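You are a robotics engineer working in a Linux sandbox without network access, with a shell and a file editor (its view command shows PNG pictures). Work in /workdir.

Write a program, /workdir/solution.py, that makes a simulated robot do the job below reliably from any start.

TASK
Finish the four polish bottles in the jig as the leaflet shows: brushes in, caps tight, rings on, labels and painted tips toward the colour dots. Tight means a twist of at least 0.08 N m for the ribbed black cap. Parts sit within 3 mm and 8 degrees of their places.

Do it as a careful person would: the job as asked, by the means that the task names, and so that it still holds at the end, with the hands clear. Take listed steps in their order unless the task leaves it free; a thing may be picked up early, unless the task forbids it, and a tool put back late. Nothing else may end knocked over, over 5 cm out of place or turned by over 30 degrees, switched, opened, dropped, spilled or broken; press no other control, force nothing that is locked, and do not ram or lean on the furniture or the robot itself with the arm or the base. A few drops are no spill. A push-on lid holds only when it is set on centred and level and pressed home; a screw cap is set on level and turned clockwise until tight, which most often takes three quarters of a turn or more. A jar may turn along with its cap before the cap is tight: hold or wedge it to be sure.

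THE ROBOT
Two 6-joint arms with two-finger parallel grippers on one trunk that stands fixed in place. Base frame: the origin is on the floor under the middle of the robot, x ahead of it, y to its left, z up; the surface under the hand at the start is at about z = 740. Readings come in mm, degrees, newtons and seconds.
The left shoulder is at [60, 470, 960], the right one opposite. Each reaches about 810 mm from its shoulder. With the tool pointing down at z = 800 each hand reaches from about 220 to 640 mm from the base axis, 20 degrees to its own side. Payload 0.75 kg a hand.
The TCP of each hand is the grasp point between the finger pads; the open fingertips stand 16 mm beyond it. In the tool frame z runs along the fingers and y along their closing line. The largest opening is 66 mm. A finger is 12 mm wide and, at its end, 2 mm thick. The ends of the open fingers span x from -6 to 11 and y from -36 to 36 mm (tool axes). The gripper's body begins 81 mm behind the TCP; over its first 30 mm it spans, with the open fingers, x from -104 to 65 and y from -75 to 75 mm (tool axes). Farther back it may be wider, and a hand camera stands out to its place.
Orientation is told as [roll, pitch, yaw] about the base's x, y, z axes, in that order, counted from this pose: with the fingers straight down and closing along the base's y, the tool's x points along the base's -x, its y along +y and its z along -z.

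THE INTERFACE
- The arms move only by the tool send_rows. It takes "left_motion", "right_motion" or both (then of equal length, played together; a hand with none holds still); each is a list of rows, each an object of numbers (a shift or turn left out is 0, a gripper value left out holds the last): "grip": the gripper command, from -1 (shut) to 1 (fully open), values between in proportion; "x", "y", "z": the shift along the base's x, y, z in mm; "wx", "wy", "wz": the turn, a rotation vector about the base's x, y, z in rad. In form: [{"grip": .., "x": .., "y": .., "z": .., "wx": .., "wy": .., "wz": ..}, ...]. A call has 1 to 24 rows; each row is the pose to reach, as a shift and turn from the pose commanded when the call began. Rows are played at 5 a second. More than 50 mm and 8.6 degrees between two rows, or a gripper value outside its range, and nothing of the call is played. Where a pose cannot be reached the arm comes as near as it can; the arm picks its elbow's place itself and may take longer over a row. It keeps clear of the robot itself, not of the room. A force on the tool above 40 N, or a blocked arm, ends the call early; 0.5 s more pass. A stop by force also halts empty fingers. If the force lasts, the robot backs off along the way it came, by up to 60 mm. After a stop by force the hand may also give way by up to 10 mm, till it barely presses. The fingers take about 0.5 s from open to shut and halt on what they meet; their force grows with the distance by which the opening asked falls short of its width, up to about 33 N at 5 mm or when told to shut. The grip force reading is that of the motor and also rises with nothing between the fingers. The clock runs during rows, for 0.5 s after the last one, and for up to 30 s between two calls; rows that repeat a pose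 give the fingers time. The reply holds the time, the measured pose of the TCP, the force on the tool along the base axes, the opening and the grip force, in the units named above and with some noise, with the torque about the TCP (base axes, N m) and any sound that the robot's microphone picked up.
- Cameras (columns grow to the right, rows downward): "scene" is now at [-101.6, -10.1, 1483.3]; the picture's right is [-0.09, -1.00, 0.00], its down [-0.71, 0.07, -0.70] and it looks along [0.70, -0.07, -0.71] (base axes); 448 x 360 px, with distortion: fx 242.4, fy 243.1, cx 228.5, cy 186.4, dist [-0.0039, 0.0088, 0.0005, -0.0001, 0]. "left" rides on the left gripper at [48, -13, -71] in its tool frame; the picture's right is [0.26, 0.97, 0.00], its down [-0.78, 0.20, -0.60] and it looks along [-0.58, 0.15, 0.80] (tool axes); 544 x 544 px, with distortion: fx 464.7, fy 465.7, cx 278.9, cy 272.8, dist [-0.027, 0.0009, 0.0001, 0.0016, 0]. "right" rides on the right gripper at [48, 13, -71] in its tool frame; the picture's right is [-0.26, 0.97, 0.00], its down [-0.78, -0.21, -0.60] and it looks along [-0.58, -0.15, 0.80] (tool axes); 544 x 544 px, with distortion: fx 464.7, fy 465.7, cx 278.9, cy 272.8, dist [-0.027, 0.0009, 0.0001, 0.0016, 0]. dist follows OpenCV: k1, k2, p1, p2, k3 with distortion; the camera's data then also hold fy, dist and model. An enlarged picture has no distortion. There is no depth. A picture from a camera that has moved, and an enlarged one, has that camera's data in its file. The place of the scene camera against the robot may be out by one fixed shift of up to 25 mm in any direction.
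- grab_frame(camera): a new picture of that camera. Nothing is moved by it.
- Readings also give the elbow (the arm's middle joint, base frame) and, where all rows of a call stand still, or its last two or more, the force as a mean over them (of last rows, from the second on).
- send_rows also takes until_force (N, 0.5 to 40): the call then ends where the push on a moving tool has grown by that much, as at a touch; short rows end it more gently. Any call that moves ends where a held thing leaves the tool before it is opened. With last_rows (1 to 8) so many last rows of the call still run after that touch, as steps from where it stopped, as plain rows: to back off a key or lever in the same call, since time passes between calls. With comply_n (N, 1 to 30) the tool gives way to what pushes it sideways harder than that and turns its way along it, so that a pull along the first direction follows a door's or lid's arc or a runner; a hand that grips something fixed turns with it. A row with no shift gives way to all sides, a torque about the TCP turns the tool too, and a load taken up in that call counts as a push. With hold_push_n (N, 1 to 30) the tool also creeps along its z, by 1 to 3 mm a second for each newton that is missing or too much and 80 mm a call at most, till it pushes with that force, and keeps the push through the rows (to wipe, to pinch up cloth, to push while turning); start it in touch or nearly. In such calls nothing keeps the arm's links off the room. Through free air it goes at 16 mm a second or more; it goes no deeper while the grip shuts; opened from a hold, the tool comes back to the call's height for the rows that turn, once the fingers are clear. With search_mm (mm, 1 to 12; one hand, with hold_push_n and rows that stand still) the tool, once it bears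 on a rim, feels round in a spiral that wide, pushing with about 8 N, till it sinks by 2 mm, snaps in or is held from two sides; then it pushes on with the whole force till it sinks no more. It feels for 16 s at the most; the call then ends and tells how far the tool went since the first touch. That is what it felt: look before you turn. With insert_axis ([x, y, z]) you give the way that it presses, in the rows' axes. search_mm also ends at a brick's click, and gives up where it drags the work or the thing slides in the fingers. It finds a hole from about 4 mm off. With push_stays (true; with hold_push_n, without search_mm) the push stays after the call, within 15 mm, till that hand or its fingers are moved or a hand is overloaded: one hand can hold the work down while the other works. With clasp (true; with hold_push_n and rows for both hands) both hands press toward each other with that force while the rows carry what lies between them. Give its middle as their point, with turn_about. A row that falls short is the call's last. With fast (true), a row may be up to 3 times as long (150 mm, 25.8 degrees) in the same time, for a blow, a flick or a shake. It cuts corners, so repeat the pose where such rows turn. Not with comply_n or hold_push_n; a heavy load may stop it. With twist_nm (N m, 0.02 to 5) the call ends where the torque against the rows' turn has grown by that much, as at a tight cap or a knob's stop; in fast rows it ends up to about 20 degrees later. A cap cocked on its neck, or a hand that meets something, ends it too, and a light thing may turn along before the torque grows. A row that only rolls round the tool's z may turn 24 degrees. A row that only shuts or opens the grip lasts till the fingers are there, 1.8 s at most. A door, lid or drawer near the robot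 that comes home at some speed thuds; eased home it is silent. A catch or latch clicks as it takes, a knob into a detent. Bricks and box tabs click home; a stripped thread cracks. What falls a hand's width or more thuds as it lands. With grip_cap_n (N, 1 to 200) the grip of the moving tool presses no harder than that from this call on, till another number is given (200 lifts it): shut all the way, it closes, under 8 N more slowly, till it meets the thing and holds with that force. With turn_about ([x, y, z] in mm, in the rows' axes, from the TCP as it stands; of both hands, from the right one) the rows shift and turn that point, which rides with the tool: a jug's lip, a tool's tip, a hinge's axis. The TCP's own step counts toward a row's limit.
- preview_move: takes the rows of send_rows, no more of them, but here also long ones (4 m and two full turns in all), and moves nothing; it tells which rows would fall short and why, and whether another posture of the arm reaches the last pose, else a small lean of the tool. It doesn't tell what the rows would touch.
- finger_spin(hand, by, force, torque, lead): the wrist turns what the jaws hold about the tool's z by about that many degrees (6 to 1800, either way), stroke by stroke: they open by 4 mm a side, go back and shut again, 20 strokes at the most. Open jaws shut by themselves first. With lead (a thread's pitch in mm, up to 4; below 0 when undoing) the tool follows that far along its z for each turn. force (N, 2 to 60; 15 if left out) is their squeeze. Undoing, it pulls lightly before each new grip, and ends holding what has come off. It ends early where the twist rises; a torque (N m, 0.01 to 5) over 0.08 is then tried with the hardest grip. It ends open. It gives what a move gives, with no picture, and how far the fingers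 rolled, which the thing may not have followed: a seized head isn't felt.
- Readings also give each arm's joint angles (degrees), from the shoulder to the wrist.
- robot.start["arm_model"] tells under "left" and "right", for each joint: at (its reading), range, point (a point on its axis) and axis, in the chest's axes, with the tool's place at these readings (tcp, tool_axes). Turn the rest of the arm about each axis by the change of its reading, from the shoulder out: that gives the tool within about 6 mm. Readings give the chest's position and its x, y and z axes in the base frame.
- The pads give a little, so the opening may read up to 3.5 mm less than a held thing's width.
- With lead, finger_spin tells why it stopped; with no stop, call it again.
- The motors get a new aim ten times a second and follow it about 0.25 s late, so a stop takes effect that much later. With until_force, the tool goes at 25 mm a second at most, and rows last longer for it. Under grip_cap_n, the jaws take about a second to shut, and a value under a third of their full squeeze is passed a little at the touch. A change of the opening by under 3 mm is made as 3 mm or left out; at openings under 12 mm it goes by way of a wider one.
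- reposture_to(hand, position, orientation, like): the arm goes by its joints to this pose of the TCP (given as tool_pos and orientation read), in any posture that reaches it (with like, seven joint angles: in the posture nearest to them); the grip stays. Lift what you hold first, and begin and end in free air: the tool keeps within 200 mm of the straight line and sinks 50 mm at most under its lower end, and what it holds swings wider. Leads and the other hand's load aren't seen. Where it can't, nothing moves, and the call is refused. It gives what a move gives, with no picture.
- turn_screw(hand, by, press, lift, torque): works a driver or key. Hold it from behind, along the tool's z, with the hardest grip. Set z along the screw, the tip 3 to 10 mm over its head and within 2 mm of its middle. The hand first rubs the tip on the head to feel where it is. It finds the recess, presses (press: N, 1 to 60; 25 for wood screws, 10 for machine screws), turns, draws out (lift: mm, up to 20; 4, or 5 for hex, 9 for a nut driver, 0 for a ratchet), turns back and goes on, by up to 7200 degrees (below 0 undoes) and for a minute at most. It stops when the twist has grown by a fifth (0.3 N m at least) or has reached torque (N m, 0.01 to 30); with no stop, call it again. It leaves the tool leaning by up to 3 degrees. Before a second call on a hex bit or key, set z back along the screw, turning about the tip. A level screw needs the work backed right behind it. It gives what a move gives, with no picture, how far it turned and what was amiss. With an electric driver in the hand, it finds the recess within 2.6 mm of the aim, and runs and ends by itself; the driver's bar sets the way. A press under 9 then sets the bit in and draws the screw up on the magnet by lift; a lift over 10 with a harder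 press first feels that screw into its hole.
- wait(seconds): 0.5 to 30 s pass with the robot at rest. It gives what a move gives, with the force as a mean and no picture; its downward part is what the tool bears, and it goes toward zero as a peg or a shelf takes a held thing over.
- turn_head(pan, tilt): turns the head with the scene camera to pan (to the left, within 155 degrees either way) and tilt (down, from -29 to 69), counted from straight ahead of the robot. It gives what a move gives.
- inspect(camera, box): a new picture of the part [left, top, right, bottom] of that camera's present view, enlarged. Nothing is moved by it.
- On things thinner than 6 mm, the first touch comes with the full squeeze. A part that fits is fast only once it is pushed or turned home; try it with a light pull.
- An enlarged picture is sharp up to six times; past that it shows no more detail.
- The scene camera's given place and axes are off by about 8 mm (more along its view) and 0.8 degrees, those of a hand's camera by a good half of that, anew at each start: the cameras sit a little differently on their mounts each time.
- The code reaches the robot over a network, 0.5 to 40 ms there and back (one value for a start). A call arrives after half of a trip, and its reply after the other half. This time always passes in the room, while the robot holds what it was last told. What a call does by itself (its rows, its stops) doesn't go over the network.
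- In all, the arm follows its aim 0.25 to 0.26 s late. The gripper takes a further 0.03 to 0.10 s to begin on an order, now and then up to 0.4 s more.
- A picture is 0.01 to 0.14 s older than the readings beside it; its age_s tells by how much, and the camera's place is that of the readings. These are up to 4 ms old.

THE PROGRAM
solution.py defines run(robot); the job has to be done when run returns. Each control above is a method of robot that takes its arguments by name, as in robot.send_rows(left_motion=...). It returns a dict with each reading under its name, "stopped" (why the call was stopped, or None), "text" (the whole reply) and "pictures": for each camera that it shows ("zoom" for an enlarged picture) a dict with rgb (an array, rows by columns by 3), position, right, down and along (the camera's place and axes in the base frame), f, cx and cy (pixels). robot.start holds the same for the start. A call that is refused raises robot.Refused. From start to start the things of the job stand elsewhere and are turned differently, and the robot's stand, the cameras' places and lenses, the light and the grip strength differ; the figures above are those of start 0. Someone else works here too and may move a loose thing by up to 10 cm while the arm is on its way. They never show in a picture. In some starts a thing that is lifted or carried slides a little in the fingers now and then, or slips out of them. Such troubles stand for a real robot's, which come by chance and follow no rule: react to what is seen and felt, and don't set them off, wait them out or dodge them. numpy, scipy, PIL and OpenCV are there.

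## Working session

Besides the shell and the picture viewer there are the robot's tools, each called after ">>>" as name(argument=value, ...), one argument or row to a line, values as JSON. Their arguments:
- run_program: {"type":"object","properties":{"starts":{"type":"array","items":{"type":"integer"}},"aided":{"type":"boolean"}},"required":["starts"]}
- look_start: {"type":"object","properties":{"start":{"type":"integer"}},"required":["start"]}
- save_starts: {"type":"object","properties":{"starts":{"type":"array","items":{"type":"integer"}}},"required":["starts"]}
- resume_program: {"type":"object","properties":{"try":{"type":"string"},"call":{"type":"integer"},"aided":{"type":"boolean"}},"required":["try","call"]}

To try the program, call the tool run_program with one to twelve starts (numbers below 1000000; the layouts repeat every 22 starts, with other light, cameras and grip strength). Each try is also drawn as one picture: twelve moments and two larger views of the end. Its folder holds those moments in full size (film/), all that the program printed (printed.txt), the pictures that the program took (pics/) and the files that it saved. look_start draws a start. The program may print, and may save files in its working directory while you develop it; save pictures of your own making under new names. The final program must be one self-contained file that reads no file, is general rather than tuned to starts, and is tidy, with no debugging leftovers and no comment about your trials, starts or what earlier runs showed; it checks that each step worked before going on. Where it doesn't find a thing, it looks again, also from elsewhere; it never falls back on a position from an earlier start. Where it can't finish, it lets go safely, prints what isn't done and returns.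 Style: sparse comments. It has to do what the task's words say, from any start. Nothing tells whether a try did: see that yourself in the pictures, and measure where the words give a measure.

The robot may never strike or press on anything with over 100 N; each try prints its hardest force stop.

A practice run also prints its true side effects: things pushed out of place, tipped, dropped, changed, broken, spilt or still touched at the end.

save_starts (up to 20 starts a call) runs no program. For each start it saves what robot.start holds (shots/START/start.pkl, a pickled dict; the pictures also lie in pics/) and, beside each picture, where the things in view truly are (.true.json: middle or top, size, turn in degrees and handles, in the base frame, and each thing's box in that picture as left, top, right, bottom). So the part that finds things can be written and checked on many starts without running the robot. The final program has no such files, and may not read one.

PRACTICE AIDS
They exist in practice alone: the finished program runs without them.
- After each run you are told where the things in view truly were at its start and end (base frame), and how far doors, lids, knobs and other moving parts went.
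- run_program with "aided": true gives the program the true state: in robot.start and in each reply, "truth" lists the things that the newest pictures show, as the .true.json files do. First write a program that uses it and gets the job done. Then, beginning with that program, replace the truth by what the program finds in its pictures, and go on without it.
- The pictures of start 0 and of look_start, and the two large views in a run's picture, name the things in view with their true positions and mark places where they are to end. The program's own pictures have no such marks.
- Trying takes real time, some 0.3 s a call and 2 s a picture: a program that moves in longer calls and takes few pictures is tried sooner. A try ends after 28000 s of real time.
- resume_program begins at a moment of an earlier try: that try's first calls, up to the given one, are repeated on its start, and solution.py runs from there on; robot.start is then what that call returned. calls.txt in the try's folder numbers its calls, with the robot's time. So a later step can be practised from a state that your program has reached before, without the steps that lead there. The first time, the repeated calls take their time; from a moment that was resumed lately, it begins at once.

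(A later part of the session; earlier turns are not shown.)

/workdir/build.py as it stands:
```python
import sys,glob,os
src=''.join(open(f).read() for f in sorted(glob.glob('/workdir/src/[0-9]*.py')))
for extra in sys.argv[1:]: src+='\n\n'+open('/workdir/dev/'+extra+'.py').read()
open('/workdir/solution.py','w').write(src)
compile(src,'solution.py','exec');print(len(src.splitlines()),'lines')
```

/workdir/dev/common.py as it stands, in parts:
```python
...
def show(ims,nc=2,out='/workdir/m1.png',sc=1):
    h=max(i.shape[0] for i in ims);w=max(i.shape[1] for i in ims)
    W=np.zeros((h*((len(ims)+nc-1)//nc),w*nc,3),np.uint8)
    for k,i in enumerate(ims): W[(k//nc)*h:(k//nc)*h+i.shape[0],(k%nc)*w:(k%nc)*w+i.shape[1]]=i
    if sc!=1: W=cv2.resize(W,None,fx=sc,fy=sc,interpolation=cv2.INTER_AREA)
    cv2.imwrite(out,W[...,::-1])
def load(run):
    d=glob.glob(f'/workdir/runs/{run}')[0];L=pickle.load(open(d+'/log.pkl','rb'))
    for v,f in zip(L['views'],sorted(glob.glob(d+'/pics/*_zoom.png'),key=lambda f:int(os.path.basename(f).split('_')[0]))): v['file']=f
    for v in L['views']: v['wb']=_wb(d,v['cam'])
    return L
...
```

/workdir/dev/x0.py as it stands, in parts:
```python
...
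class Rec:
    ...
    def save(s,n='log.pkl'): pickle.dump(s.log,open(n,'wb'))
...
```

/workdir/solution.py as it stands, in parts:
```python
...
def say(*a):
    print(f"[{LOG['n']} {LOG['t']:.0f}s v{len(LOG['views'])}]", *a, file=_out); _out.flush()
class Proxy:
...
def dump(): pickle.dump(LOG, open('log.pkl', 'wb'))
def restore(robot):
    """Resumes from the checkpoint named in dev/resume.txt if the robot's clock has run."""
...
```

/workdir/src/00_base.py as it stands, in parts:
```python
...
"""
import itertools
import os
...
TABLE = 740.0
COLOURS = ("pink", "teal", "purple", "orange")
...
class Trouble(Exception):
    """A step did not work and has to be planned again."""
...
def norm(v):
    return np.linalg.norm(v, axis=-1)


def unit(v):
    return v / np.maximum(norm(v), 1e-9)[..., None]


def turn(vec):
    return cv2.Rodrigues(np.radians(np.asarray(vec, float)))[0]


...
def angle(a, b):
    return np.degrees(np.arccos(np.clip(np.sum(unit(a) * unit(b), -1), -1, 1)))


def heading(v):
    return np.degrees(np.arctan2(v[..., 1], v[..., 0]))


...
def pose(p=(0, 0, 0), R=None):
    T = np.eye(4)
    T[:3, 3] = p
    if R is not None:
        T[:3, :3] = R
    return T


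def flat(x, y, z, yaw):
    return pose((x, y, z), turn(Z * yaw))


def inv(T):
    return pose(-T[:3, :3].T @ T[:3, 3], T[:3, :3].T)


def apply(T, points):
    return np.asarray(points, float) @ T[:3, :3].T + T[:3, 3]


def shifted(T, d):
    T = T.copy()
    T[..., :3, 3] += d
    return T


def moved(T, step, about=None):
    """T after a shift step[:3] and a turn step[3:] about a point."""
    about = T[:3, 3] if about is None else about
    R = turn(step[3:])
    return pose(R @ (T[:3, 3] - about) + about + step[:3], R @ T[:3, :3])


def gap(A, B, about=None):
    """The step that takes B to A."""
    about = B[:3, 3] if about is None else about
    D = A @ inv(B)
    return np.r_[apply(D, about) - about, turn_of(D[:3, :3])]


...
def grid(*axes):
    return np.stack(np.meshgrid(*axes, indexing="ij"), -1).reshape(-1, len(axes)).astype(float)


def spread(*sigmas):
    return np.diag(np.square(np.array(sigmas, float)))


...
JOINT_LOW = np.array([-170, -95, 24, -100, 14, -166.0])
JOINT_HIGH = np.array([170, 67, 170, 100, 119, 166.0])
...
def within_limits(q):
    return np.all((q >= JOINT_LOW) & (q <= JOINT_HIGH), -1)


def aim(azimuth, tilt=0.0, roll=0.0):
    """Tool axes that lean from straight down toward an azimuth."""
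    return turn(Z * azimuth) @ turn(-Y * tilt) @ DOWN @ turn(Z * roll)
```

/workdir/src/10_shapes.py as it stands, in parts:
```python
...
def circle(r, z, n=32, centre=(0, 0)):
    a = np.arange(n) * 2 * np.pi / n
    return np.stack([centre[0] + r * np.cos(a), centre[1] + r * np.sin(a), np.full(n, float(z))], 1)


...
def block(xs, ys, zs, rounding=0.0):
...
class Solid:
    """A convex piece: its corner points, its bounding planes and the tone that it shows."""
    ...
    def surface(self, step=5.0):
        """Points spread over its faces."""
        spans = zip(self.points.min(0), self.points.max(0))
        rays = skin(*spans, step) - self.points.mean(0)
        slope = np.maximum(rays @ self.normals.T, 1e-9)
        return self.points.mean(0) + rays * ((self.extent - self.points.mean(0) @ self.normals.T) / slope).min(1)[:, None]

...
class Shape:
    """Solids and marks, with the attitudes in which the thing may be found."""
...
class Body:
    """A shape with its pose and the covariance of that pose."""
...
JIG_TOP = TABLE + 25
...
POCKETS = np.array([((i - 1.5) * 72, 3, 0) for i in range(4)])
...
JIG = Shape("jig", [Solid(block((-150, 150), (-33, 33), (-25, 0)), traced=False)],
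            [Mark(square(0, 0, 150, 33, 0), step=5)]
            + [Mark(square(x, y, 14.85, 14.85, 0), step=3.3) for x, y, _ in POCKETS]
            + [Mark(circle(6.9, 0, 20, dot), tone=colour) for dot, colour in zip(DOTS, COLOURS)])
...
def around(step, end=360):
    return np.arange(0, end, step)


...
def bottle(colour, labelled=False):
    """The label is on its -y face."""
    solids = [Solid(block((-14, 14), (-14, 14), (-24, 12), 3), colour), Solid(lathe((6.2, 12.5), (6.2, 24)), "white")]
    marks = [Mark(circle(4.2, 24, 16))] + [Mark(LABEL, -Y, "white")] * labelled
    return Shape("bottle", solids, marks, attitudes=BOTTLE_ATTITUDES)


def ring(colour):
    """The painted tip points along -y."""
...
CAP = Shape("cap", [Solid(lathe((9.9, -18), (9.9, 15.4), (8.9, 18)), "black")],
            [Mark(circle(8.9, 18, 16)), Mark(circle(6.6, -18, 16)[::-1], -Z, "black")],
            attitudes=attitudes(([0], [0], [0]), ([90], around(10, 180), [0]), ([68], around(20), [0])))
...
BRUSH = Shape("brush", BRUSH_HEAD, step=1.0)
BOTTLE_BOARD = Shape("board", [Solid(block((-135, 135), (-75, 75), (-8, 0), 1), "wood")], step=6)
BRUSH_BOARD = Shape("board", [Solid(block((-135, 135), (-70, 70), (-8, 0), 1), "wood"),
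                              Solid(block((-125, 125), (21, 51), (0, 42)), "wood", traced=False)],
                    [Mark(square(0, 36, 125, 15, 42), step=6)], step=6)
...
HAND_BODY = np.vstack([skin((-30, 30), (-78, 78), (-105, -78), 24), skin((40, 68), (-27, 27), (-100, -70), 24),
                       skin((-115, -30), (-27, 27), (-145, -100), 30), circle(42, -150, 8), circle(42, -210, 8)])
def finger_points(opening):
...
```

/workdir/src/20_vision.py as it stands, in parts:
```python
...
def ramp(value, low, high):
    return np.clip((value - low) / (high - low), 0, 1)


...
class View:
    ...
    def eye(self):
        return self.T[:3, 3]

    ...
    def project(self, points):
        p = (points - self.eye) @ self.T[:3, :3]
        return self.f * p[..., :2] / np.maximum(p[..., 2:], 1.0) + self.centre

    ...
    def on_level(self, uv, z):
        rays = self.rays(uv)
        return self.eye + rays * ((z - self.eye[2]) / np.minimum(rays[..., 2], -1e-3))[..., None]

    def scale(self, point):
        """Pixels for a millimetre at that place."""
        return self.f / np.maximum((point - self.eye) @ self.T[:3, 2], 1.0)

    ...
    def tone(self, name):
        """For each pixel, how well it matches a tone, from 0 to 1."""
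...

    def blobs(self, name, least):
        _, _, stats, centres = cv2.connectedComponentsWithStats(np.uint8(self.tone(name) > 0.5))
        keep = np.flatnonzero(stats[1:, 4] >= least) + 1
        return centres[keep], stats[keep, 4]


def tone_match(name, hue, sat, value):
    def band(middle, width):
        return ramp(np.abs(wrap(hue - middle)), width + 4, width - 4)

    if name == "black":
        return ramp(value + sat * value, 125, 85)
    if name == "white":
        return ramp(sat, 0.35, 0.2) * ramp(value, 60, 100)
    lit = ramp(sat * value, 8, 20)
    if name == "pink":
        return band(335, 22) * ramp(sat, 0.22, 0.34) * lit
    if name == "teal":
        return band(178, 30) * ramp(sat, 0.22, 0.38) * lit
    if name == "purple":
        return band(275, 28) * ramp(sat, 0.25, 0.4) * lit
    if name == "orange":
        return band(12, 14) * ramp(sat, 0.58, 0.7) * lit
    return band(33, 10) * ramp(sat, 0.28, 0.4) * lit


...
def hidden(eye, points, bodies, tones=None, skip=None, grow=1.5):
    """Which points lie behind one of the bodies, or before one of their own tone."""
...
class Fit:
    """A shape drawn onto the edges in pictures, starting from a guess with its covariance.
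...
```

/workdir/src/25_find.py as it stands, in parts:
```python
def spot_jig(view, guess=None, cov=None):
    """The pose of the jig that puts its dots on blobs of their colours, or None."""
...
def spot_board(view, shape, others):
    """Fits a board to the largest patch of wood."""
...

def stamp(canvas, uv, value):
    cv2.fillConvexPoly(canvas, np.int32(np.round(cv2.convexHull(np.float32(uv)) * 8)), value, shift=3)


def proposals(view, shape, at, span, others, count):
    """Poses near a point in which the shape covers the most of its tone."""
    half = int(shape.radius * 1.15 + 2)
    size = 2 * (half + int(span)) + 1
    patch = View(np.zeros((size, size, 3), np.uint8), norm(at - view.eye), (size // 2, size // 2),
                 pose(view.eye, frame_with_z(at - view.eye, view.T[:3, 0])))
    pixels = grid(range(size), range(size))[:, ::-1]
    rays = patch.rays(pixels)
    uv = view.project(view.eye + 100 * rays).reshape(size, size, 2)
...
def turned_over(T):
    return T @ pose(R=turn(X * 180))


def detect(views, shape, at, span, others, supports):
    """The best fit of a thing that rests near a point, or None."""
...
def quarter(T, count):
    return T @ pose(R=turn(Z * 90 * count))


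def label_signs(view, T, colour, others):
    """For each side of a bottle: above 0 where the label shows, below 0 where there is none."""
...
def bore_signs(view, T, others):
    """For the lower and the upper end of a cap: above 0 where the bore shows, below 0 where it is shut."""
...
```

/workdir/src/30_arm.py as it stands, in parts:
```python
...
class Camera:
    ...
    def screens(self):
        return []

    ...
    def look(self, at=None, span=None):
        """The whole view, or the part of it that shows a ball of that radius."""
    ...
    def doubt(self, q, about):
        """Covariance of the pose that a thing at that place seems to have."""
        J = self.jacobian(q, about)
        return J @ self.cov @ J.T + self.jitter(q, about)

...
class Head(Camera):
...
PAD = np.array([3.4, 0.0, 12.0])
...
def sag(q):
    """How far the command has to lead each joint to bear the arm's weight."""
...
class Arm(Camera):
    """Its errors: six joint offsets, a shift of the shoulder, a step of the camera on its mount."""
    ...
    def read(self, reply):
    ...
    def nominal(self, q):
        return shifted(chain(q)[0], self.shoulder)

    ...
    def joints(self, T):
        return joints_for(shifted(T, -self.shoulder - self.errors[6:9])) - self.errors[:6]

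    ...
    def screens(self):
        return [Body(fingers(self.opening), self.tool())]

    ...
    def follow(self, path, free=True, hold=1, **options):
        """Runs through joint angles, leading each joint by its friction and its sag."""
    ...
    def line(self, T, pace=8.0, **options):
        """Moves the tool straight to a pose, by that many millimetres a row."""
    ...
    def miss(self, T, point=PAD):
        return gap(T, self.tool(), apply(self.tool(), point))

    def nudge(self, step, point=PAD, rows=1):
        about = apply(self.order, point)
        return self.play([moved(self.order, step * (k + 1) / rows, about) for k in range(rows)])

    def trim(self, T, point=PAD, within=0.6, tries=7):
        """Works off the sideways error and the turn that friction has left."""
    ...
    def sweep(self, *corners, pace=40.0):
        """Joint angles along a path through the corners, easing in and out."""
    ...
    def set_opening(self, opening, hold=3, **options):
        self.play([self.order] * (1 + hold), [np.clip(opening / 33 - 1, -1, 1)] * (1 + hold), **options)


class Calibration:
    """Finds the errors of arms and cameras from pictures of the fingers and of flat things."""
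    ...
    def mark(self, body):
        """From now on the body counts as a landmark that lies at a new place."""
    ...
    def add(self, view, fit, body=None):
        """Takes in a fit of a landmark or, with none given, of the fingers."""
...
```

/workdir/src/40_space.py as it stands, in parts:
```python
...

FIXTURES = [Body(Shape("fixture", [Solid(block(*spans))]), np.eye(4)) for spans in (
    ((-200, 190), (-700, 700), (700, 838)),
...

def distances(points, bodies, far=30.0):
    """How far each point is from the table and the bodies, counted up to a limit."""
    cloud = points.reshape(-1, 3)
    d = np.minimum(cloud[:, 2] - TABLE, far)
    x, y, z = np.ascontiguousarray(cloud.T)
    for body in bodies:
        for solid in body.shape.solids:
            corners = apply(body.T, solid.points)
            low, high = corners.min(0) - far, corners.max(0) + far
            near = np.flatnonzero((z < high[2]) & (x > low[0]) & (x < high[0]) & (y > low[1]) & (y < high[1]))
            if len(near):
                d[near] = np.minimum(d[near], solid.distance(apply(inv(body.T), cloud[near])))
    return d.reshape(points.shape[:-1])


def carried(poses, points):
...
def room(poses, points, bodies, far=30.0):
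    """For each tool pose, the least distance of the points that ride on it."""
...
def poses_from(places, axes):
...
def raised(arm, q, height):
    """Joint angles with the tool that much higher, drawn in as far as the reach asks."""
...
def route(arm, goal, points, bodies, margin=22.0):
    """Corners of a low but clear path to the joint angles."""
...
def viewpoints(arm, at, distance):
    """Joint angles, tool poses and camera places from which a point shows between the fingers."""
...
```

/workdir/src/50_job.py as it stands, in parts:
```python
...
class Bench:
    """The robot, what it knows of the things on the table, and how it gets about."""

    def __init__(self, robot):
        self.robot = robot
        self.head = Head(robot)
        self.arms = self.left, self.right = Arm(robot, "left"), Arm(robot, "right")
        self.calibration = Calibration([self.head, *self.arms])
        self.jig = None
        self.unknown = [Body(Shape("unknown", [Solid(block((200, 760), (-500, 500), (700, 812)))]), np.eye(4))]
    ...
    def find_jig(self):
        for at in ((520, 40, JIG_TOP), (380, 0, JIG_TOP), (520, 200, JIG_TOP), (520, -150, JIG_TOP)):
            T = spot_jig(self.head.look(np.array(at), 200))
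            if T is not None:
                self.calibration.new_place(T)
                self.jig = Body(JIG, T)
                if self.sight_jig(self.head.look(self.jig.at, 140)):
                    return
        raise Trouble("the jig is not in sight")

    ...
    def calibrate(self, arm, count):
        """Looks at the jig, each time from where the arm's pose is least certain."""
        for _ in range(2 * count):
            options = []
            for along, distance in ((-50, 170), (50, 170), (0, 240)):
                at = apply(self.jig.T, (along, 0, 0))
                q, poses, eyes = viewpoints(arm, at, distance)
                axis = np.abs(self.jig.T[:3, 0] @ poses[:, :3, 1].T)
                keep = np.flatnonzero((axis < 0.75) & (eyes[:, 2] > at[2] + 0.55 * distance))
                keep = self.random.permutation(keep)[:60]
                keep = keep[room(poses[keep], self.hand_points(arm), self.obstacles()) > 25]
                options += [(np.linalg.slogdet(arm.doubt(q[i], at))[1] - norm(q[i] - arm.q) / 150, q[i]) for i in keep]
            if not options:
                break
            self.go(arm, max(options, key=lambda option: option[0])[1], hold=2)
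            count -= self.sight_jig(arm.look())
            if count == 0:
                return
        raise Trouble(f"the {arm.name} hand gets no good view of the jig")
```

```bash
cd /workdir; python3 - <<'E'
s=open('src/20_vision.py').read()
old=s[s.index("    def blobs("):s.index("def tone_match")]
new='''    def blobs(self, name, least, known=()):
        """Middles and areas of the patches of a tone, leaving out the known clouds of points."""
        mask = np.uint8(self.tone(name) > 0.5)
        for points in known:
            stamp(mask, self.project(points.mean(0) + (points - points.mean(0)) * 1.15), 0)
        _, _, stats, centres = cv2.connectedComponentsWithStats(mask)
        keep = np.flatnonzero(stats[1:, 4] >= least) + 1
        return centres[keep], stats[keep, 4]


def stamp(canvas, uv, value):
    cv2.fillConvexPoly(canvas, np.int32(np.round(cv2.convexHull(np.float32(uv)) * 8)), value, shift=3)


'''
s=s.replace(old,new);open('src/20_vision.py','w').write(s)
s=open('src/25_find.py').read()
old=s[s.index("def stamp("):s.index("def proposals(")]
s=s.replace(old,'');open('src/25_find.py','w').write(s)
s=open('src/40_space.py').read()
old=s[s.index("FIXTURES = ["):s.index("def distances(")]
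new='''def fixture(*spans):
    return Body(Shape("fixture", [Solid(block(*spans))]), np.eye(4))


STAND = fixture((-200, 188), (-700, 700), (700, 838))
CLUTTER = fixture((200, 800), (-500, 520), (700, 802))


'''
s=s.replace(old,new);open('src/40_space.py','w').write(s)
E
rm src/50_job.py
cat > src/45_grasps.py <<'E'


# ------------------------------------------------------------------ grasps

TILTS = np.arange(-135, 136, 9)


def pinches(shape, closings, width, holds):
    """Tool poses in the thing's frame for each closing line and each (contact, depth, cost)."""
    axes = np.array([turn(y * tilt) @ np.stack([np.cross(y, z), y, z], 1)
                     for y in closings for z in [X if abs(y[2]) > 0.5 else -Z]
                     for tilt in (around(9) if abs(y[2]) > 0.5 else TILTS)])
    found = []
    for contact, depth, cost in holds:
        tools = poses_from(np.array(contact) - axes @ (PAD[0], 0, depth), axes)
        points = carried(tools, finger_points(width + 1.5))
        clear = np.min([solid.distance(points).min(1) for solid in shape.solids], 0) > 0
        found.append((tools[clear], np.full(clear.sum(), width), np.full(clear.sum(), cost)))
    return found


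@functools.cache
def grasps(kind):
    """Tool poses in the part's frame, the widths that they hold and how much they are to be avoided."""
    def level(*azimuths):
        return [turn(Z * azimuth) @ X for azimuth in azimuths]

    if kind == "bottle":
        shape = bottle(None)
        found = (pinches(shape, level(*around(90)), 28.0, [(Z * 3, 9.5, 0), (Z * -3, 8, 0.2), (Z * 5, 12, 0.6)])
                 + pinches(shape, level(*around(15)), 12.4, [(Z * 18.5, 12, 2.0)])
                 + pinches(shape, (Z, -Z), 48.0, [(Z * 0, 9, 1.0)]))
    elif kind == "cap":
        found = (pinches(CAP, level(*around(15)), 19.8, [(Z * 5, 7, 0), (Z * 2, 11, 0.3)])
                 + pinches(CAP, (Z, -Z), 36.0, [(Z * 0, 10, 1.0)]))
    elif kind == "ring":
        found = [grasp for azimuth in range(-48, 49, 12) for grasp in pinches(
            ring(None), level(azimuth, azimuth + 180), 28.0,
            [(Z * 0, 12.7, abs(azimuth) / 70), (Z * 1.5, 13, 0.5 + abs(azimuth) / 70), (Z * 2.5, 14, 1.2 + abs(azimuth) / 70)])]
    else:
        found = pinches(BRUSH, level(*around(15)), 9.0, [(Z * 20.5, 11.5, 0), (Z * 21.5, 13, 0.4)])
    return tuple(np.concatenate(column) for column in zip(*found))


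def hand_points(opening):
    return np.vstack([finger_points(opening), HAND_BODY])


def strain(arm, tools, rise=25.0):
    """How awkward tool poses are; infinite if they, or those somewhat above, are out of reach."""
    q = arm.joints(tools)
    spare = np.minimum(q - JOINT_LOW, JOINT_HIGH - q)
    tilt = angle(tools[..., :3, 2], -Z)
    cost = (ramp(spare, 15, 0).sum(-1) + (tilt / 50) ** 2 + ramp(tools[..., 2, 0], 0, -0.7)
            + np.abs(q[..., 5]) / 400 + np.abs(q[..., 3]) / 90)
    corners = hand_points(20)
    corners = corners[ConvexHull(corners).vertices]
    ok = within_limits(q) & (tilt < 75)
    ok[ok] = (within_limits(arm.joints(shifted(tools[ok], Z * rise)))
              & ((tools[ok][:, 2, :3] @ corners.T).min(1) + tools[ok][:, 2, 3] > TABLE + 1))
    return np.where(ok, cost, np.inf)


def crowding(tool, width, bodies, back):
    """The best opening for coming to a pose from that far back, and how tight it is; infinite if it hits."""
    best = (np.inf, None)
    poses = np.array([tool] + [shifted(tool, Z * 5 + back * share) for share in (0, 0.3, 0.6, 1)])
    for extra in (16, 8):
        opening = min(width + extra, 66)
        d = distances(carried(poses, hand_points(opening)), bodies, 12)
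        if d.min() > 0.5:
            fine = len(finger_points(opening))
            cost = 1.5 * ramp(d[1:, :fine].min(), 5.5, 0) + 2 * ramp(d[:, fine:].min(), 12, 0) + 0.8 * (extra < 10)
            best = min(best, (cost, opening), key=lambda option: option[0])
            if cost < 0.8:
                break
    return best


def resting(part, spot, R):
    T = pose((*spot, 0), R)
    return shifted(T, Z * (TABLE - apply(T, part.shape.points)[:, 2].min()))


def stages(part, spots):
    """Poses in which a part can be put down for a new grasp."""
    kinds = [np.eye(3)] * (part.kind != "brush")
    if part.kind != "ring" and part.T[2, 2] < 0.7:
        lowest = min(range(4), key=lambda k: quarter(part.T, k)[2, 0])
        kinds.append(turn(Y * 90) @ turn(Z * -90 * lowest))
    return np.array([resting(part, spot, turn(Z * yaw) @ R) for spot in spots for R in kinds for yaw in around(18)])


class Move:
    """One grasp and the pose to which it carries the part."""

    def __init__(self, arm, reach, grasp, width, opening, target, final, cost):
        self.arm, self.reach, self.grasp, self.width, self.opening = arm, reach, grasp, width, opening
        self.target, self.final, self.cost = target, final, cost


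def plan_move(arm, part, goals, spots, bodies, rise, slant=0.0, direct=True):
    """The first move of the cheapest way to one of the goals, or None. The grasp may be askew by the slant."""
    tools, widths, flaws = grasps(part.kind)
    askew = [np.eye(4)] if not slant else [inv(part.T) @ moved(part.T, np.r_[0, 0, 0, axis * slant])
                                           for axis in (X, -X, Y, -Y, Z, -Z)]
    targets = np.concatenate([goals, stages(part, spots).reshape(-1, 4, 4)])
    final = np.arange(len(targets)) < len(goals)
    placing = strain(arm, targets[:, None] @ tools) * np.where(final, 1.5, 0.7)[:, None]
    onward = np.where(final, 0, np.inf)
    for _ in range(2):
        onward[~final] = (placing[~final] + flaws + (placing + onward[:, None]).min(0)).min(1) + 2.5
    if not direct:
        onward[final] = np.inf
    placing = placing + onward[:, None]
    picking = strain(arm, part.T @ np.array(askew)[:, None] @ tools, rise) + flaws
    total = picking + placing.min(0)
    best = None
    for variant, i in zip(*np.unravel_index(np.argsort(total, axis=None)[:500], total.shape)):
        if total[variant, i] >= (best.cost if best else np.inf):
            break
        reach = askew[variant] @ tools[i]
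        tool = part.T @ reach
        tight, opening = crowding(tool, widths[i] + slant / 3, bodies, -tool[:3, 2] * 40)
        for k in np.argsort(placing[:, i])[:6 * (opening is not None)]:
            cost = picking[variant, i] + tight + placing[k, i]
            if cost < (best.cost if best else np.inf):
                cost += crowding(targets[k] @ tools[i], widths[i] - 6, bodies, Z * 40)[0]
            if cost < (best.cost if best else np.inf):
                best = Move(arm, reach, tools[i], widths[i], opening, targets[k], final[k], cost)
    return best


# ------------------------------------------------------- drawing the jig near

SHOULDERS = np.array([(60, 470), (60, -470)])
JIG_RIM = np.vstack([grid(np.linspace(-150, 150, 9), (-33, 33)), grid((-150, 150), (0,))])


def plane(states, points):
    """Points of the jig for states of x, y and yaw in radians."""
    c, s = np.cos(states[..., None, 2]), np.sin(states[..., None, 2])
    x, y = points[..., 0], points[..., 1]
    return np.stack([c * x - s * y, s * x + c * y], -1) + states[..., None, :2]


def state_of(T):
    return np.r_[T[:2, 3], np.radians(heading(T[:3, 0]))]


def remoteness(states):
    """By how many millimetres the jig misses a place where the arms can work upright over all its pockets."""
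    reach = norm(plane(states, POCKETS)[..., None, :] - SHOULDERS)
    near_edge = plane(states, JIG_RIM)[..., 0].min(-1)
    return (np.maximum(reach.min(-1).max(-1) - 555, 0) + np.maximum(reach.max((-1, -2)) - 630, 0)
            + 2 * np.maximum(235 - near_edge, 0))


def dragged(states, pins, ends, spin_radius, steps=10):
    """The states through which the jig slides while a pin in it is drawn straight to a point."""
    track = []
    for left in range(steps, 0, -1):
        arm = plane(states, pins[:, None])[:, 0] - states[:, :2]
        step = (ends - states[:, :2] - arm) / left
        shift = ((spin_radius ** 2 * step + arm * np.sum(arm * step, 1, keepdims=True))
                 / (spin_radius ** 2 + np.sum(arm ** 2, 1, keepdims=True)))
        states = states + np.c_[shift, (arm[:, 0] * shift[:, 1] - arm[:, 1] * shift[:, 0]) / spin_radius ** 2]
        track.append(states)
    return np.array(track)


def plan_pull(T, slots, bodies):
    """The first of the pulls that bring the jig near: the arm's number, the pocket and where it is drawn to."""
    taken = np.ones((300, 400), np.uint8)
    for body in bodies:
        for solid in body.shape.solids:
            stamp(taken, (apply(body.T, solid.points)[:, 1::-1] + (600, 0)) / 3, 0)
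    free = cv2.distanceTransform(taken, cv2.DIST_L2, 3) * 3

    def clearance(states):
        cells = np.int32((plane(states, JIG_RIM) + (0, 600)) / 3 + 0.5)
        return free[np.clip(cells[..., 0], 0, 299), np.clip(cells[..., 1], 0, 399)].min(-1)

    steps = np.vstack([circle(length, 0, 24) for length in (30, 55, 85, 120, 160, 200)])[:, :2]
    states, spent, firsts, best = state_of(T)[None], np.zeros(1), None, (np.inf, None)
    for _ in range(4):
        parent, slot, step = np.int32(grid(range(len(states)), slots, range(len(steps)))).T
        starts = plane(states[parent], POCKETS[slot, None])[:, 0]
        ends = starts + steps[step]
        reach = np.maximum(*(norm(points[:, None] - SHOULDERS) for points in (starts, ends)))
        keep = (reach.min(1) < 650) & (ends[:, 0] > 250) & (ends[:, 0] < 580)
        parent, slot, step, ends, reach = (column[keep] for column in (parent, slot, step, ends, reach))
        tracks = np.array([dragged(states[parent], POCKETS[slot], ends, radius) for radius in (80, 110)])
        squeeze = np.maximum(np.minimum(clearance(states)[parent], 18) - clearance(tracks), 0).mean(1).max(0)
        spent = (spent[parent] + 12 + 0.04 * norm(steps[step]) + 12 * squeeze + 0.3 * np.maximum(reach.min(1) - 600, 0)
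                 + 40 * np.abs(tracks[0, -1, :, 2] - tracks[1, -1, :, 2]))
        firsts = np.c_[reach.argmin(1), slot, ends] if firsts is None else firsts[parent]
        states = tracks[:, -1].mean(0)
        total = spent + 1.5 * remoteness(states)
        _, distinct = np.unique(np.round(states[np.argsort(total)] / (35, 35, 0.3)), axis=0, return_index=True)
        beam = np.argsort(total)[np.sort(distinct)[:30]]
        if not len(beam):
            break
        best = min(best, (total[beam[0]], firsts[beam[0]]), key=lambda option: option[0])
        states, spent, firsts = states[beam], spent[beam], firsts[beam]
    if best[1] is None:
        raise Trouble("the jig is out of reach")
    return int(best[1][0]), int(best[1][1]), best[1][2:]
E
sed -i 's/^import itertools$/import functools\nimport itertools/' src/00_base.py
cat > src/50_bench.py <<'E'


# -------------------------------------------------------- looking and moving

class Part(Body):
    """A thing to be placed. It is oriented once its label or its open end is known."""

    def __init__(self, shape, T):
        super().__init__(shape, T)
        self.kind, self.colour = shape.name, shape.tone
        self.located, self.oriented = False, self.kind in ("ring", "brush")
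        self.slot, self.views = None, []


def shape_of(kind, slot):
    return {"bottle": bottle(COLOURS[slot]), "ring": ring(COLOURS[slot]), "cap": CAP, "brush": BRUSH}[kind]


class Bench:
    """The robot, what it knows of the things on the table, and how it gets about."""

    def __init__(self, robot):
        self.robot = robot
        self.head = Head(robot)
        self.arms = self.left, self.right = Arm(robot, "left"), Arm(robot, "right")
        self.calibration = Calibration([self.head, *self.arms])
        self.jig, self.boards, self.parts, self.fixtures = None, [], [], [STAND]
        self.limits = np.array([(200, -450), (790, 540)], float)
        self.random = np.random.default_rng(0)

    def supports(self):
        return self.boards + [self.jig] * (self.jig is not None)

    def things(self, *but):
        held = [arm.load for arm in self.arms]
        return [body for body in self.supports() + self.parts if body not in (*but, *held)]

    def obstacles(self, *but):
        return self.fixtures + self.things(*but)

    def nearer(self, at):
        return min(self.arms, key=lambda arm: norm(at - arm.shoulder))

    # ---- moving

    def travel(self, arm, q, hold):
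        points, bodies = hand_points(arm.opening), self.obstacles()
        if arm.load:
            points = np.vstack([points, apply(arm.held, arm.load.shape.surface)])
        else:
            bodies = bodies + [CLUTTER]
        if not arm.follow(arm.sweep(*route(arm, q, points, bodies)), hold=hold):
            raise Trouble(f"the {arm.name} arm was stopped: {arm.stopped}")

    def go(self, arm, q, hold=2):
        self.park(self.right if arm is self.left else self.left, 330)
        self.travel(arm, q, hold)

    def park(self, arm, unless_beyond=np.inf):
        T = pose((300, 450 * arm.side, 930), aim(-10 * arm.side))
        if arm.tool()[1, 3] * arm.side < unless_beyond and norm(arm.miss(T)) > 30:
            self.travel(arm, arm.joints(T), 0)

    def overlook(self, at, span):
        """A picture by the scene camera with the arms out of the way."""
        for arm in self.arms:
            self.park(arm)
        return self.head.look(np.array(at, float), span)

    def watch(self, arm, body, earlier=(), wanted=None):
        """Looks at a thing from a new side, if possible from one of the wanted directions."""
        q, poses, eyes = (np.concatenate(column) for column in
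                          zip(*[viewpoints(arm, body.at, distance) for distance in (170, 220, 280)]))
        toward = unit(eyes - body.at)
        cost = np.abs(angle(toward, Z) - 42) / 25 + norm(eyes - body.at) / 200 + norm(q - arm.q) / 250
        for view in earlier:
            cost += 2 * ramp(angle(toward, view.eye - body.at), 55, 10)
        if wanted is not None:
            cost += 3 * ramp((toward @ wanted.T).max(1), 0.6, 0.2)
        order = np.argsort(cost)[:600]
        order = order[room(poses[order], hand_points(66), self.obstacles() + [CLUTTER], 15) > 12][:60]
        if not len(order):
            raise Trouble(f"no view of the {body.shape.name}")
        points = apply(body.T, body.shape.surface[::7])
        best = min(order, key=lambda i: cost[i] + 4 * hidden(eyes[i], points, self.things(body)).mean())
        if arm.opening < 60:
            arm.set_opening(66, 1)
        self.go(arm, q[best])
        return arm.look(body.at, body.shape.radius + 35)

    # ---- landmarks

    def find_jig(self, near=None):
        for at in [near] * (near is not None) + [(520, 40), (350, 0), (520, 200), (520, -150)]:
            view = self.overlook((*at, JIG_TOP), 190)
            T = spot_jig(view)
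            if T is not None:
                self.jig = self.jig or Body(JIG, T)
                self.put_jig(T)
                self.calibration.mark(self.jig)
                if self.sight_jig(view) or self.sight_jig(self.head.look(self.jig.at, 160)):
                    return
        raise Trouble("the jig is not in sight")

    def put_jig(self, T):
        self.jig.T = T
        for part in self.parts:
            if part.slot is not None:
                part.T = T @ part.seat

    def sight_jig(self, view, hiding=()):
        """Adds a picture of the jig to the calibration and gives the pose that it shows, or None."""
        cov = view.camera.doubt(view.q, self.jig.at) + spread(6, 6, 2, 0.1, 0.1, 2)
        fit = Fit([view], JIG, self.jig.T, cov, self.things(self.jig) + list(hiding), 3, spot_jig(view, self.jig.T, cov))
        if fit.score < 0.6 or fit.count < 50:
            return None
        self.calibration.add(view, fit, self.jig)
        self.put_jig(self.jig.T)
        return fit

    def sight_fingers(self, view):
        arm = view.camera
        screens, view.screens = view.screens, []
        fit = Fit([view], screens[0].shape, arm.tool(), spread(5, 5, 5, 0.5, 0.5, 0.5), reach=4)
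        view.screens = screens
        if fit.score > 0.6:
            self.calibration.add(view, fit)

    def calibrate(self, arm, count):
        """Looks at the jig, each time from where the arm's pose is least certain."""
        if arm.opening < 60:
            arm.set_opening(66, 1)
        for _ in range(2 * count):
            options = []
            for along, distance in ((-50, 170), (50, 170), (0, 240)):
                at = apply(self.jig.T, (along, 0, 0))
                q, poses, eyes = viewpoints(arm, at, distance)
                across = np.abs(poses[:, :3, 1] @ self.jig.T[:3, 0])
                keep = np.flatnonzero((across < 0.75) & (eyes[:, 2] > at[2] + 0.55 * distance))
                keep = self.random.permutation(keep)[:60]
                keep = keep[room(poses[keep], hand_points(66), self.obstacles() + [CLUTTER]) > 28]
                options += [(np.linalg.slogdet(arm.doubt(q[i], at))[1] - norm(q[i] - arm.q) / 150, q[i]) for i in keep]
            if not options:
                break
            self.go(arm, max(options, key=lambda option: option[0])[1])
            view = arm.look()
            if self.sight_jig(view):
                self.sight_fingers(view)
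                count -= 1
            if count == 0:
                return
        raise Trouble(f"the {arm.name} hand gets no good view of the jig")

    def find_boards(self):
        """Finds the two boards and, from them, the leaflet behind and the other job at the side."""
        for shape, side in ((BOTTLE_BOARD, 1), (BRUSH_BOARD, -1)):
            for at, span in (((580, 290 * side), 200), ((520, 250 * side), 260), ((640, 330 * side), 260)):
                fit = spot_board(self.overlook((*at, TABLE), span), shape, [self.jig])
                if fit:
                    view = self.head.look(fit.T[:3, 3], 160)
                    fit = Fit([view], shape, fit.T, spread(8, 8, 4, 0.5, 0.5, 2), [self.jig], 5)
                    self.boards.append(Body(shape, flat(*fit.T[:2, 3], TABLE + 8, heading(fit.T[:3, 0]))))
                    self.calibration.mark(self.boards[-1])
                    self.calibration.add(view, fit, self.boards[-1])
                    break
            else:
                raise Trouble("a board is not in sight")
        back, edge = self.boards[0].at[0] + 164, self.boards[1].at[1] - 205
        leaflet = Solid(np.vstack([grid((back, 950), (-700, 700), (TABLE,)), grid((back + 50, 950), (-700, 700), (1000,))]))
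        self.fixtures = [STAND, Body(Shape("fixture", [leaflet]), np.eye(4)), fixture((200, 800), (-700, edge - 15), (700, 830))]
        self.limits = np.array([(200, edge), (back + 15, 560)])

    # ---- parts

    def seek(self, view, shape, most):
        """Adds things of that shape where the picture has patches of its tone that nothing known accounts for."""
        tried, found = [], []
        for _ in range(most):
            known = [apply(body.T, solid.points) for body in self.parts for solid in body.shape.solids if solid.tone == shape.tone]
            known += [apply(self.jig.T, mark.points) for mark in JIG.marks if mark.tone == shape.tone]
            uv, area = view.blobs(shape.tone, 12, known)
            places = view.on_level(uv, TABLE + 18)
            size = area / view.scale(places) ** 2
            inside = np.all((places[:, :2] > self.limits[0]) & (places[:, :2] < self.limits[1]), 1)
            for place in places[inside & (size > 110) & (size < 5000)]:
                if all(norm(place - other) > 4 for other, _ in tried):
                    tried.append((place, detect([view], shape, place, 24, self.things(), self.supports())))
            fits = [fit for _, fit in tried if fit and fit.score > 0.45 and fit.count > 30
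                    and all(norm(fit.T[:3, 3] - part.at) > 15 for part in self.parts if part.kind == shape.name)]
            if not fits:
                break
            found.append(Part(shape, max(fits, key=lambda fit: fit.score).T))
            self.parts.append(found[-1])
        return found

    def missing(self):
        """Shapes of the things not yet found, with their numbers."""
        wanted = [(shape_of(kind, slot), 1) for kind in ("bottle", "ring") for slot in range(4)] + [(CAP, 4)]
        counts = [(shape, count - sum((part.kind, part.colour) == (shape.name, shape.tone) for part in self.parts))
                  for shape, count in wanted]
        return [(shape, count) for shape, count in counts if count > 0]

    def survey(self, near=None):
        """Looks over the table till all the things are found."""
        left, right = (board.at[:2] for board in self.boards)
        tiles = [left, right - (40, 20), (560, 30), (340, -230), (340, 270), (320, 20), (660, -260), (600, 430)]
        for at in [near] * (near is not None) + tiles:
            if not self.missing():
                return
            view = self.overlook((*at, TABLE + 15), 165)
            for shape, count in self.missing():
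                self.seek(view, shape, count)

    def locate(self, part):
        """Measures a loose part from two or more sides, till its label or its open end is known."""
        arm, shape, views = self.nearer(part.at), part.shape, []
        others, signs, fit = self.things(part), np.zeros(4), None
        for _ in range(4):
            wanted = None
            if not part.oriented and fit:
                wanted = (np.array([-quarter(part.T, k)[:3, 1] for k in range(4) if signs[k] > -0.5])
                          if part.kind == "bottle" else np.outer((-1, 1), part.T[:3, 2]))
                if len(views) >= 2 and wanted[:, 2].max() < -0.5:
                    break
            views.insert(0, self.watch(arm, part, views, wanted))
            fit = detect(views, shape, part.at, 16 if len(views) == 1 or not fit else 8, others, self.supports())
            if not fit or fit.score < 0.4:
                fit = None
                if len(views) >= 2:
                    break
                continue
            part.T, part.oriented = fit.T, part.kind == "ring"
            signs = self.orient(part, views, fit.poses)
            if len(views) >= 2 and part.oriented and fit.score > 0.6:
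                break
        if not fit or fit.score < 0.5:
            self.parts.remove(part)
            raise Trouble(f"the {part.kind} is not where it was seen")
        part.located, part.views = True, views

    def orient(self, part, views, poses):
        """Turns the part's frame to where the pictures show the label or the open end."""
        others = self.things(part)
        if part.kind == "cap":
            signs = sum(bore_signs(view, T, others) for view, T in zip(views, poses))
            part.oriented = abs(signs[0] - signs[1]) > 0.6
            part.T = turned_over(part.T) if signs[1] > signs[0] + 0.1 else part.T
        elif part.kind == "bottle":
            signs = sum(label_signs(view, T, part.colour, others) for view, T in zip(views, poses))
            best, second = np.sort(signs)[:-3:-1]
            part.oriented = best - second > 0.6 and best > -0.3
            if part.oriented:
                part.T = quarter(part.T, signs.argmax())
        else:
            return None
        return signs
E
cat > src/60_job.py <<'E'


# ----------------------------------------------------------------- the job

class Job(Bench):
    def prepare(self):
        self.find_jig()
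        for arm in self.arms:
            self.calibrate(arm, 3)
        self.find_boards()
        self.survey()

    def bring_jig(self):
        """Draws the jig to where the arms can work upright over it."""
        pulls = 0
        while remoteness(state_of(self.jig.T)) > (12 if pulls else 30) and pulls < 7:
            slots = [slot for slot in range(4) if all(part.slot != slot for part in self.parts)]
            loose = [body for body in self.things(self.jig) if getattr(body, "slot", None) is None]
            number, slot, end = plan_pull(self.jig.T, slots, loose + [STAND])
            self.pull(self.arms[number], slot, end)
            pulls += 1
        if pulls:
            for arm in self.arms:
                self.calibrate(arm, 3)

    def pull(self, arm, slot, end):
        """Hooks the shut fingers into a pocket and draws it to a point."""
        def hook(at, height):
            out = (at - arm.shoulder[:2])
            R = aim(heading(out), np.degrees(np.arcsin(np.clip((norm(out) - 570) / 200, 0, 0.6))))
            return pose(np.r_[at, JIG_TOP + height] - R @ (PAD[0], 0, 12), R)

        self.go(arm, arm.joints(hook(apply(self.jig.T, POCKETS[slot])[:2], 55)))
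        seen = self.sight_jig(arm.look())
        if not seen:
            return self.find_jig(self.jig.at[:2])
        start = apply(seen.T, POCKETS[slot])[:2]
        arm.set_opening(0, 2)
        arm.line(hook(start, 12), 12)
        arm.trim(hook(start, 12), within=2)
        arm.line(hook(start, -7), 6)
        if arm.miss(hook(start, -7))[2] > -6:
            end = end + unit(end - start) * 7
            for at in np.linspace(start, end, int(norm(end - start) / 30) + 2)[1:]:
                goal = hook(at, -7)
                step = arm.miss(goal) * (1, 1, 0.7, 1, 1, 1)
                if norm(step[:2]) > 55 or not arm.nudge(step, rows=4):
                    break
            arm.nudge(np.r_[unit(start - end) * 8, 0, 0, 0, 0])
        arm.slack, arm.order = np.zeros(6), arm.nominal(arm.q + sag(arm.q))
        arm.follow(arm.sweep(raised(arm, arm.q, 60)))
        arm.set_opening(66, 0)
        self.find_jig(dragged(state_of(self.jig.T)[None], POCKETS[[slot]], end[None], 95)[-1, 0, :2])
E
cat > dev/trace.py <<'E'
def traced(cls, name, show=lambda self, a, k, r: ''):
    f = getattr(cls, name)
    def g(self, *a, **k):
        try: r = f(self, *a, **k)
        except Trouble as e: say(name, 'TROUBLE', e); raise
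        text = show(self, a, k, r)
        if text is not None: say(name, text)
        return r
    setattr(cls, name, g)
def brief(T): return f"({T[0,3]:.1f},{T[1,3]:.1f},{T[2,3]:.1f}) yaw {heading(T[:3,0]):.0f} tilt {angle(T[:3,2],Z):.1f}"
def nm(p): return f"{p.colour[:3]}-{p.kind}"
traced(Bench, 'find_jig', lambda s, a, k, r: brief(s.jig.T) + f' remote {remoteness(state_of(s.jig.T)):.0f}')
traced(Bench, 'sight_jig', lambda s, a, k, r: (f'{a[0].camera.name} FAILED' if not r else None if r.score > .7 and norm(gap(r.T, s.jig.T, apply(r.T, POCKETS[2]))[:3]) < 2 else f'{a[0].camera.name} {r.score:.2f} n{r.count} res {gap(r.T,s.jig.T)}'))
traced(Bench, 'find_boards', lambda s, a, k, r: ' | '.join(brief(b.T) for b in s.boards))
traced(Bench, 'survey', lambda s, a, k, r: f'missing {[(x.name,x.tone,n) for x,n in s.missing()]}')
traced(Bench, 'locate', lambda s, a, k, r: f'{nm(a[0])} {brief(a[0].T)} views {len(a[0].views)} oriented {a[0].oriented}')
traced(Job, 'pull', lambda s, a, k, r: f'{a[0].name} slot {a[1]} to {a[2]}')
E
cat > dev/t1.py <<'E'
def run(robot):
    robot=Proxy(robot);B=restore(robot) or Job(robot)
    try:
        B.prepare();save(B,'prepared')
        for p in B.parts: say(nm(p),brief(p.T))
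        B.bring_jig();save(B,'near')
        for a in B.arms: say(a.errors)
    except Exception: traceback.print_exc()
    dump()
E
python3 build.py log trace t1
```

```text
1736 lines
```

>>> run_program(
  starts=[1,13],
  aided=true,
)

```text
start 1: the program ran to its end; ended at 186 s after 81 calls; force stops 0; side effects: none; picture: runs/017_start1/film.png
truly, at the start (base frame, mm): capping jig middle [538.0, 131.0, 752.0], turned 13.0 degrees; square pink bottle middle [609.0, 272.0, 772.0], turned -90.0 degrees; pink swatch ring middle [542.0, 348.0, 753.0], turned -90.0 degrees; square teal bottle middle [477.0, 272.0, 772.0], turned -90.0 degrees; bottle brush middle [543.0, -209.0, 778.0], turned -90.0 degrees; teal swatch ring middle [686.0, 369.0, 753.0], turned 0.0 degrees; square purple bottle middle [669.0, 243.0, 772.0], turned -24.0 degrees; bottle brush middle [609.0, -209.0, 778.0], turned -90.0 degrees; purple swatch ring middle [476.0, 348.0, 753.0], turned -90.0 degrees; square orange bottle middle [543.0, 272.0, 772.0], turned -90.0 degrees; bottle brush middle [675.0, -209.0, 778.0], turned -90.0 degrees; orange swatch ring middle [608.0, 348.0, 753.0], turned -90.0 degrees; ribbed black cap middle [496.0, -156.0, 754.0], turned 46.0 degrees; ribbed black cap middle [427.0, -161.0, 750.0], turned 153.0 degrees; ribbed black cap middle [459.0, -339.0, 750.0], turned -56.0 degrees; ribbed black cap middle [498.0, -295.0, 758.0], turned 150.0 degrees
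truly, at the end (base frame, mm): capping jig middle [420.0, 3.0, 752.0], turned 31.0 degrees; square pink bottle middle [609.0, 272.0, 772.0], turned -90.0 degrees; pink swatch ring middle [542.0, 348.0, 753.0], turned -90.0 degrees; square teal bottle middle [477.0, 272.0, 772.0], turned -90.0 degrees; teal swatch ring middle [686.0, 369.0, 753.0], turned 0.0 degrees; square purple bottle middle [669.0, 243.0, 772.0], turned -24.0 degrees; purple swatch ring middle [476.0, 348.0, 753.0], turned -90.0 degrees; square orange bottle middle [543.0, 272.0, 772.0], turned -90.0 degrees; orange swatch ring middle [608.0, 348.0, 753.0], turned -90.0 degrees; ribbed black cap middle [496.0, -156.0, 754.0], turned 46.0 degrees; ribbed black cap middle [498.0, -295.0, 758.0], turned 150.0 degrees; brush board middle [576.0, -245.0, 765.0], turned -90.0 degrees; bottle board middle [576.0, 310.0, 744.0], turned -90.0 degrees

start 13: the program ran to its end; ended at 211 s after 94 calls; force stops 0; side effects: none; picture: runs/017_start13/film.png
truly, at the start (base frame, mm): capping jig middle [524.0, 127.0, 752.0], turned -9.0 degrees; square pink bottle middle [584.0, 202.0, 754.0], turned 125.0 degrees; pink swatch ring middle [542.0, 348.0, 753.0], turned -90.0 degrees; square teal bottle middle [538.0, 288.0, 772.0], turned 167.0 degrees; bottle brush middle [543.0, -209.0, 778.0], turned -90.0 degrees; teal swatch ring middle [717.0, 377.0, 751.0], turned 170.0 degrees; square purple bottle middle [682.0, 202.0, 754.0], turned -84.0 degrees; bottle brush middle [609.0, -209.0, 778.0], turned -90.0 degrees; purple swatch ring middle [645.0, 363.0, 753.0], turned -40.0 degrees; square orange bottle middle [499.0, 219.0, 768.0], turned 140.0 degrees;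 bottle brush middle [675.0, -209.0, 778.0], turned -90.0 degrees; orange swatch ring middle [569.0, 396.0, 750.0], turned -89.0 degrees; ribbed black cap middle [477.0, -79.0, 750.0], turned 69.0 degrees; ribbed black cap middle [523.0, -243.0, 758.0], turned 173.0 degrees; ribbed black cap middle [509.0, -295.0, 758.0], turned 45.0 degrees; ribbed black cap middle [675.0, -281.0, 766.0], turned -90.0 degrees
truly, at the end (base frame, mm): capping jig middle [369.0, 60.0, 752.0], turned -36.0 degrees; square pink bottle middle [584.0, 202.0, 754.0], turned 125.0 degrees; pink swatch ring middle [542.0, 348.0, 753.0], turned -90.0 degrees; square teal bottle middle [538.0, 288.0, 772.0], turned 167.0 degrees; teal swatch ring middle [717.0, 377.0, 751.0], turned 170.0 degrees; square purple bottle middle [682.0, 202.0, 754.0], turned -84.0 degrees; purple swatch ring middle [645.0, 363.0, 753.0], turned -40.0 degrees; square orange bottle middle [499.0, 219.0, 768.0], turned 140.0 degrees; orange swatch ring middle [569.0, 396.0, 750.0], turned -89.0 degrees; ribbed black cap middle [477.0, -79.0, 750.0], turned 69.0 degrees; ribbed black cap middle [523.0, -243.0, 758.0], turned 173.0 degrees; ribbed black cap middle [509.0, -295.0, 758.0], turned 45.0 degrees; brush board middle [576.0, -245.0, 765.0], turned -90.0 degrees; bottle board middle [576.0, 310.0, 744.0], turned -90.0 degrees; polish batch leaflet middle [828.0, 97.0, 873.0], turned -92.0 degrees
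```

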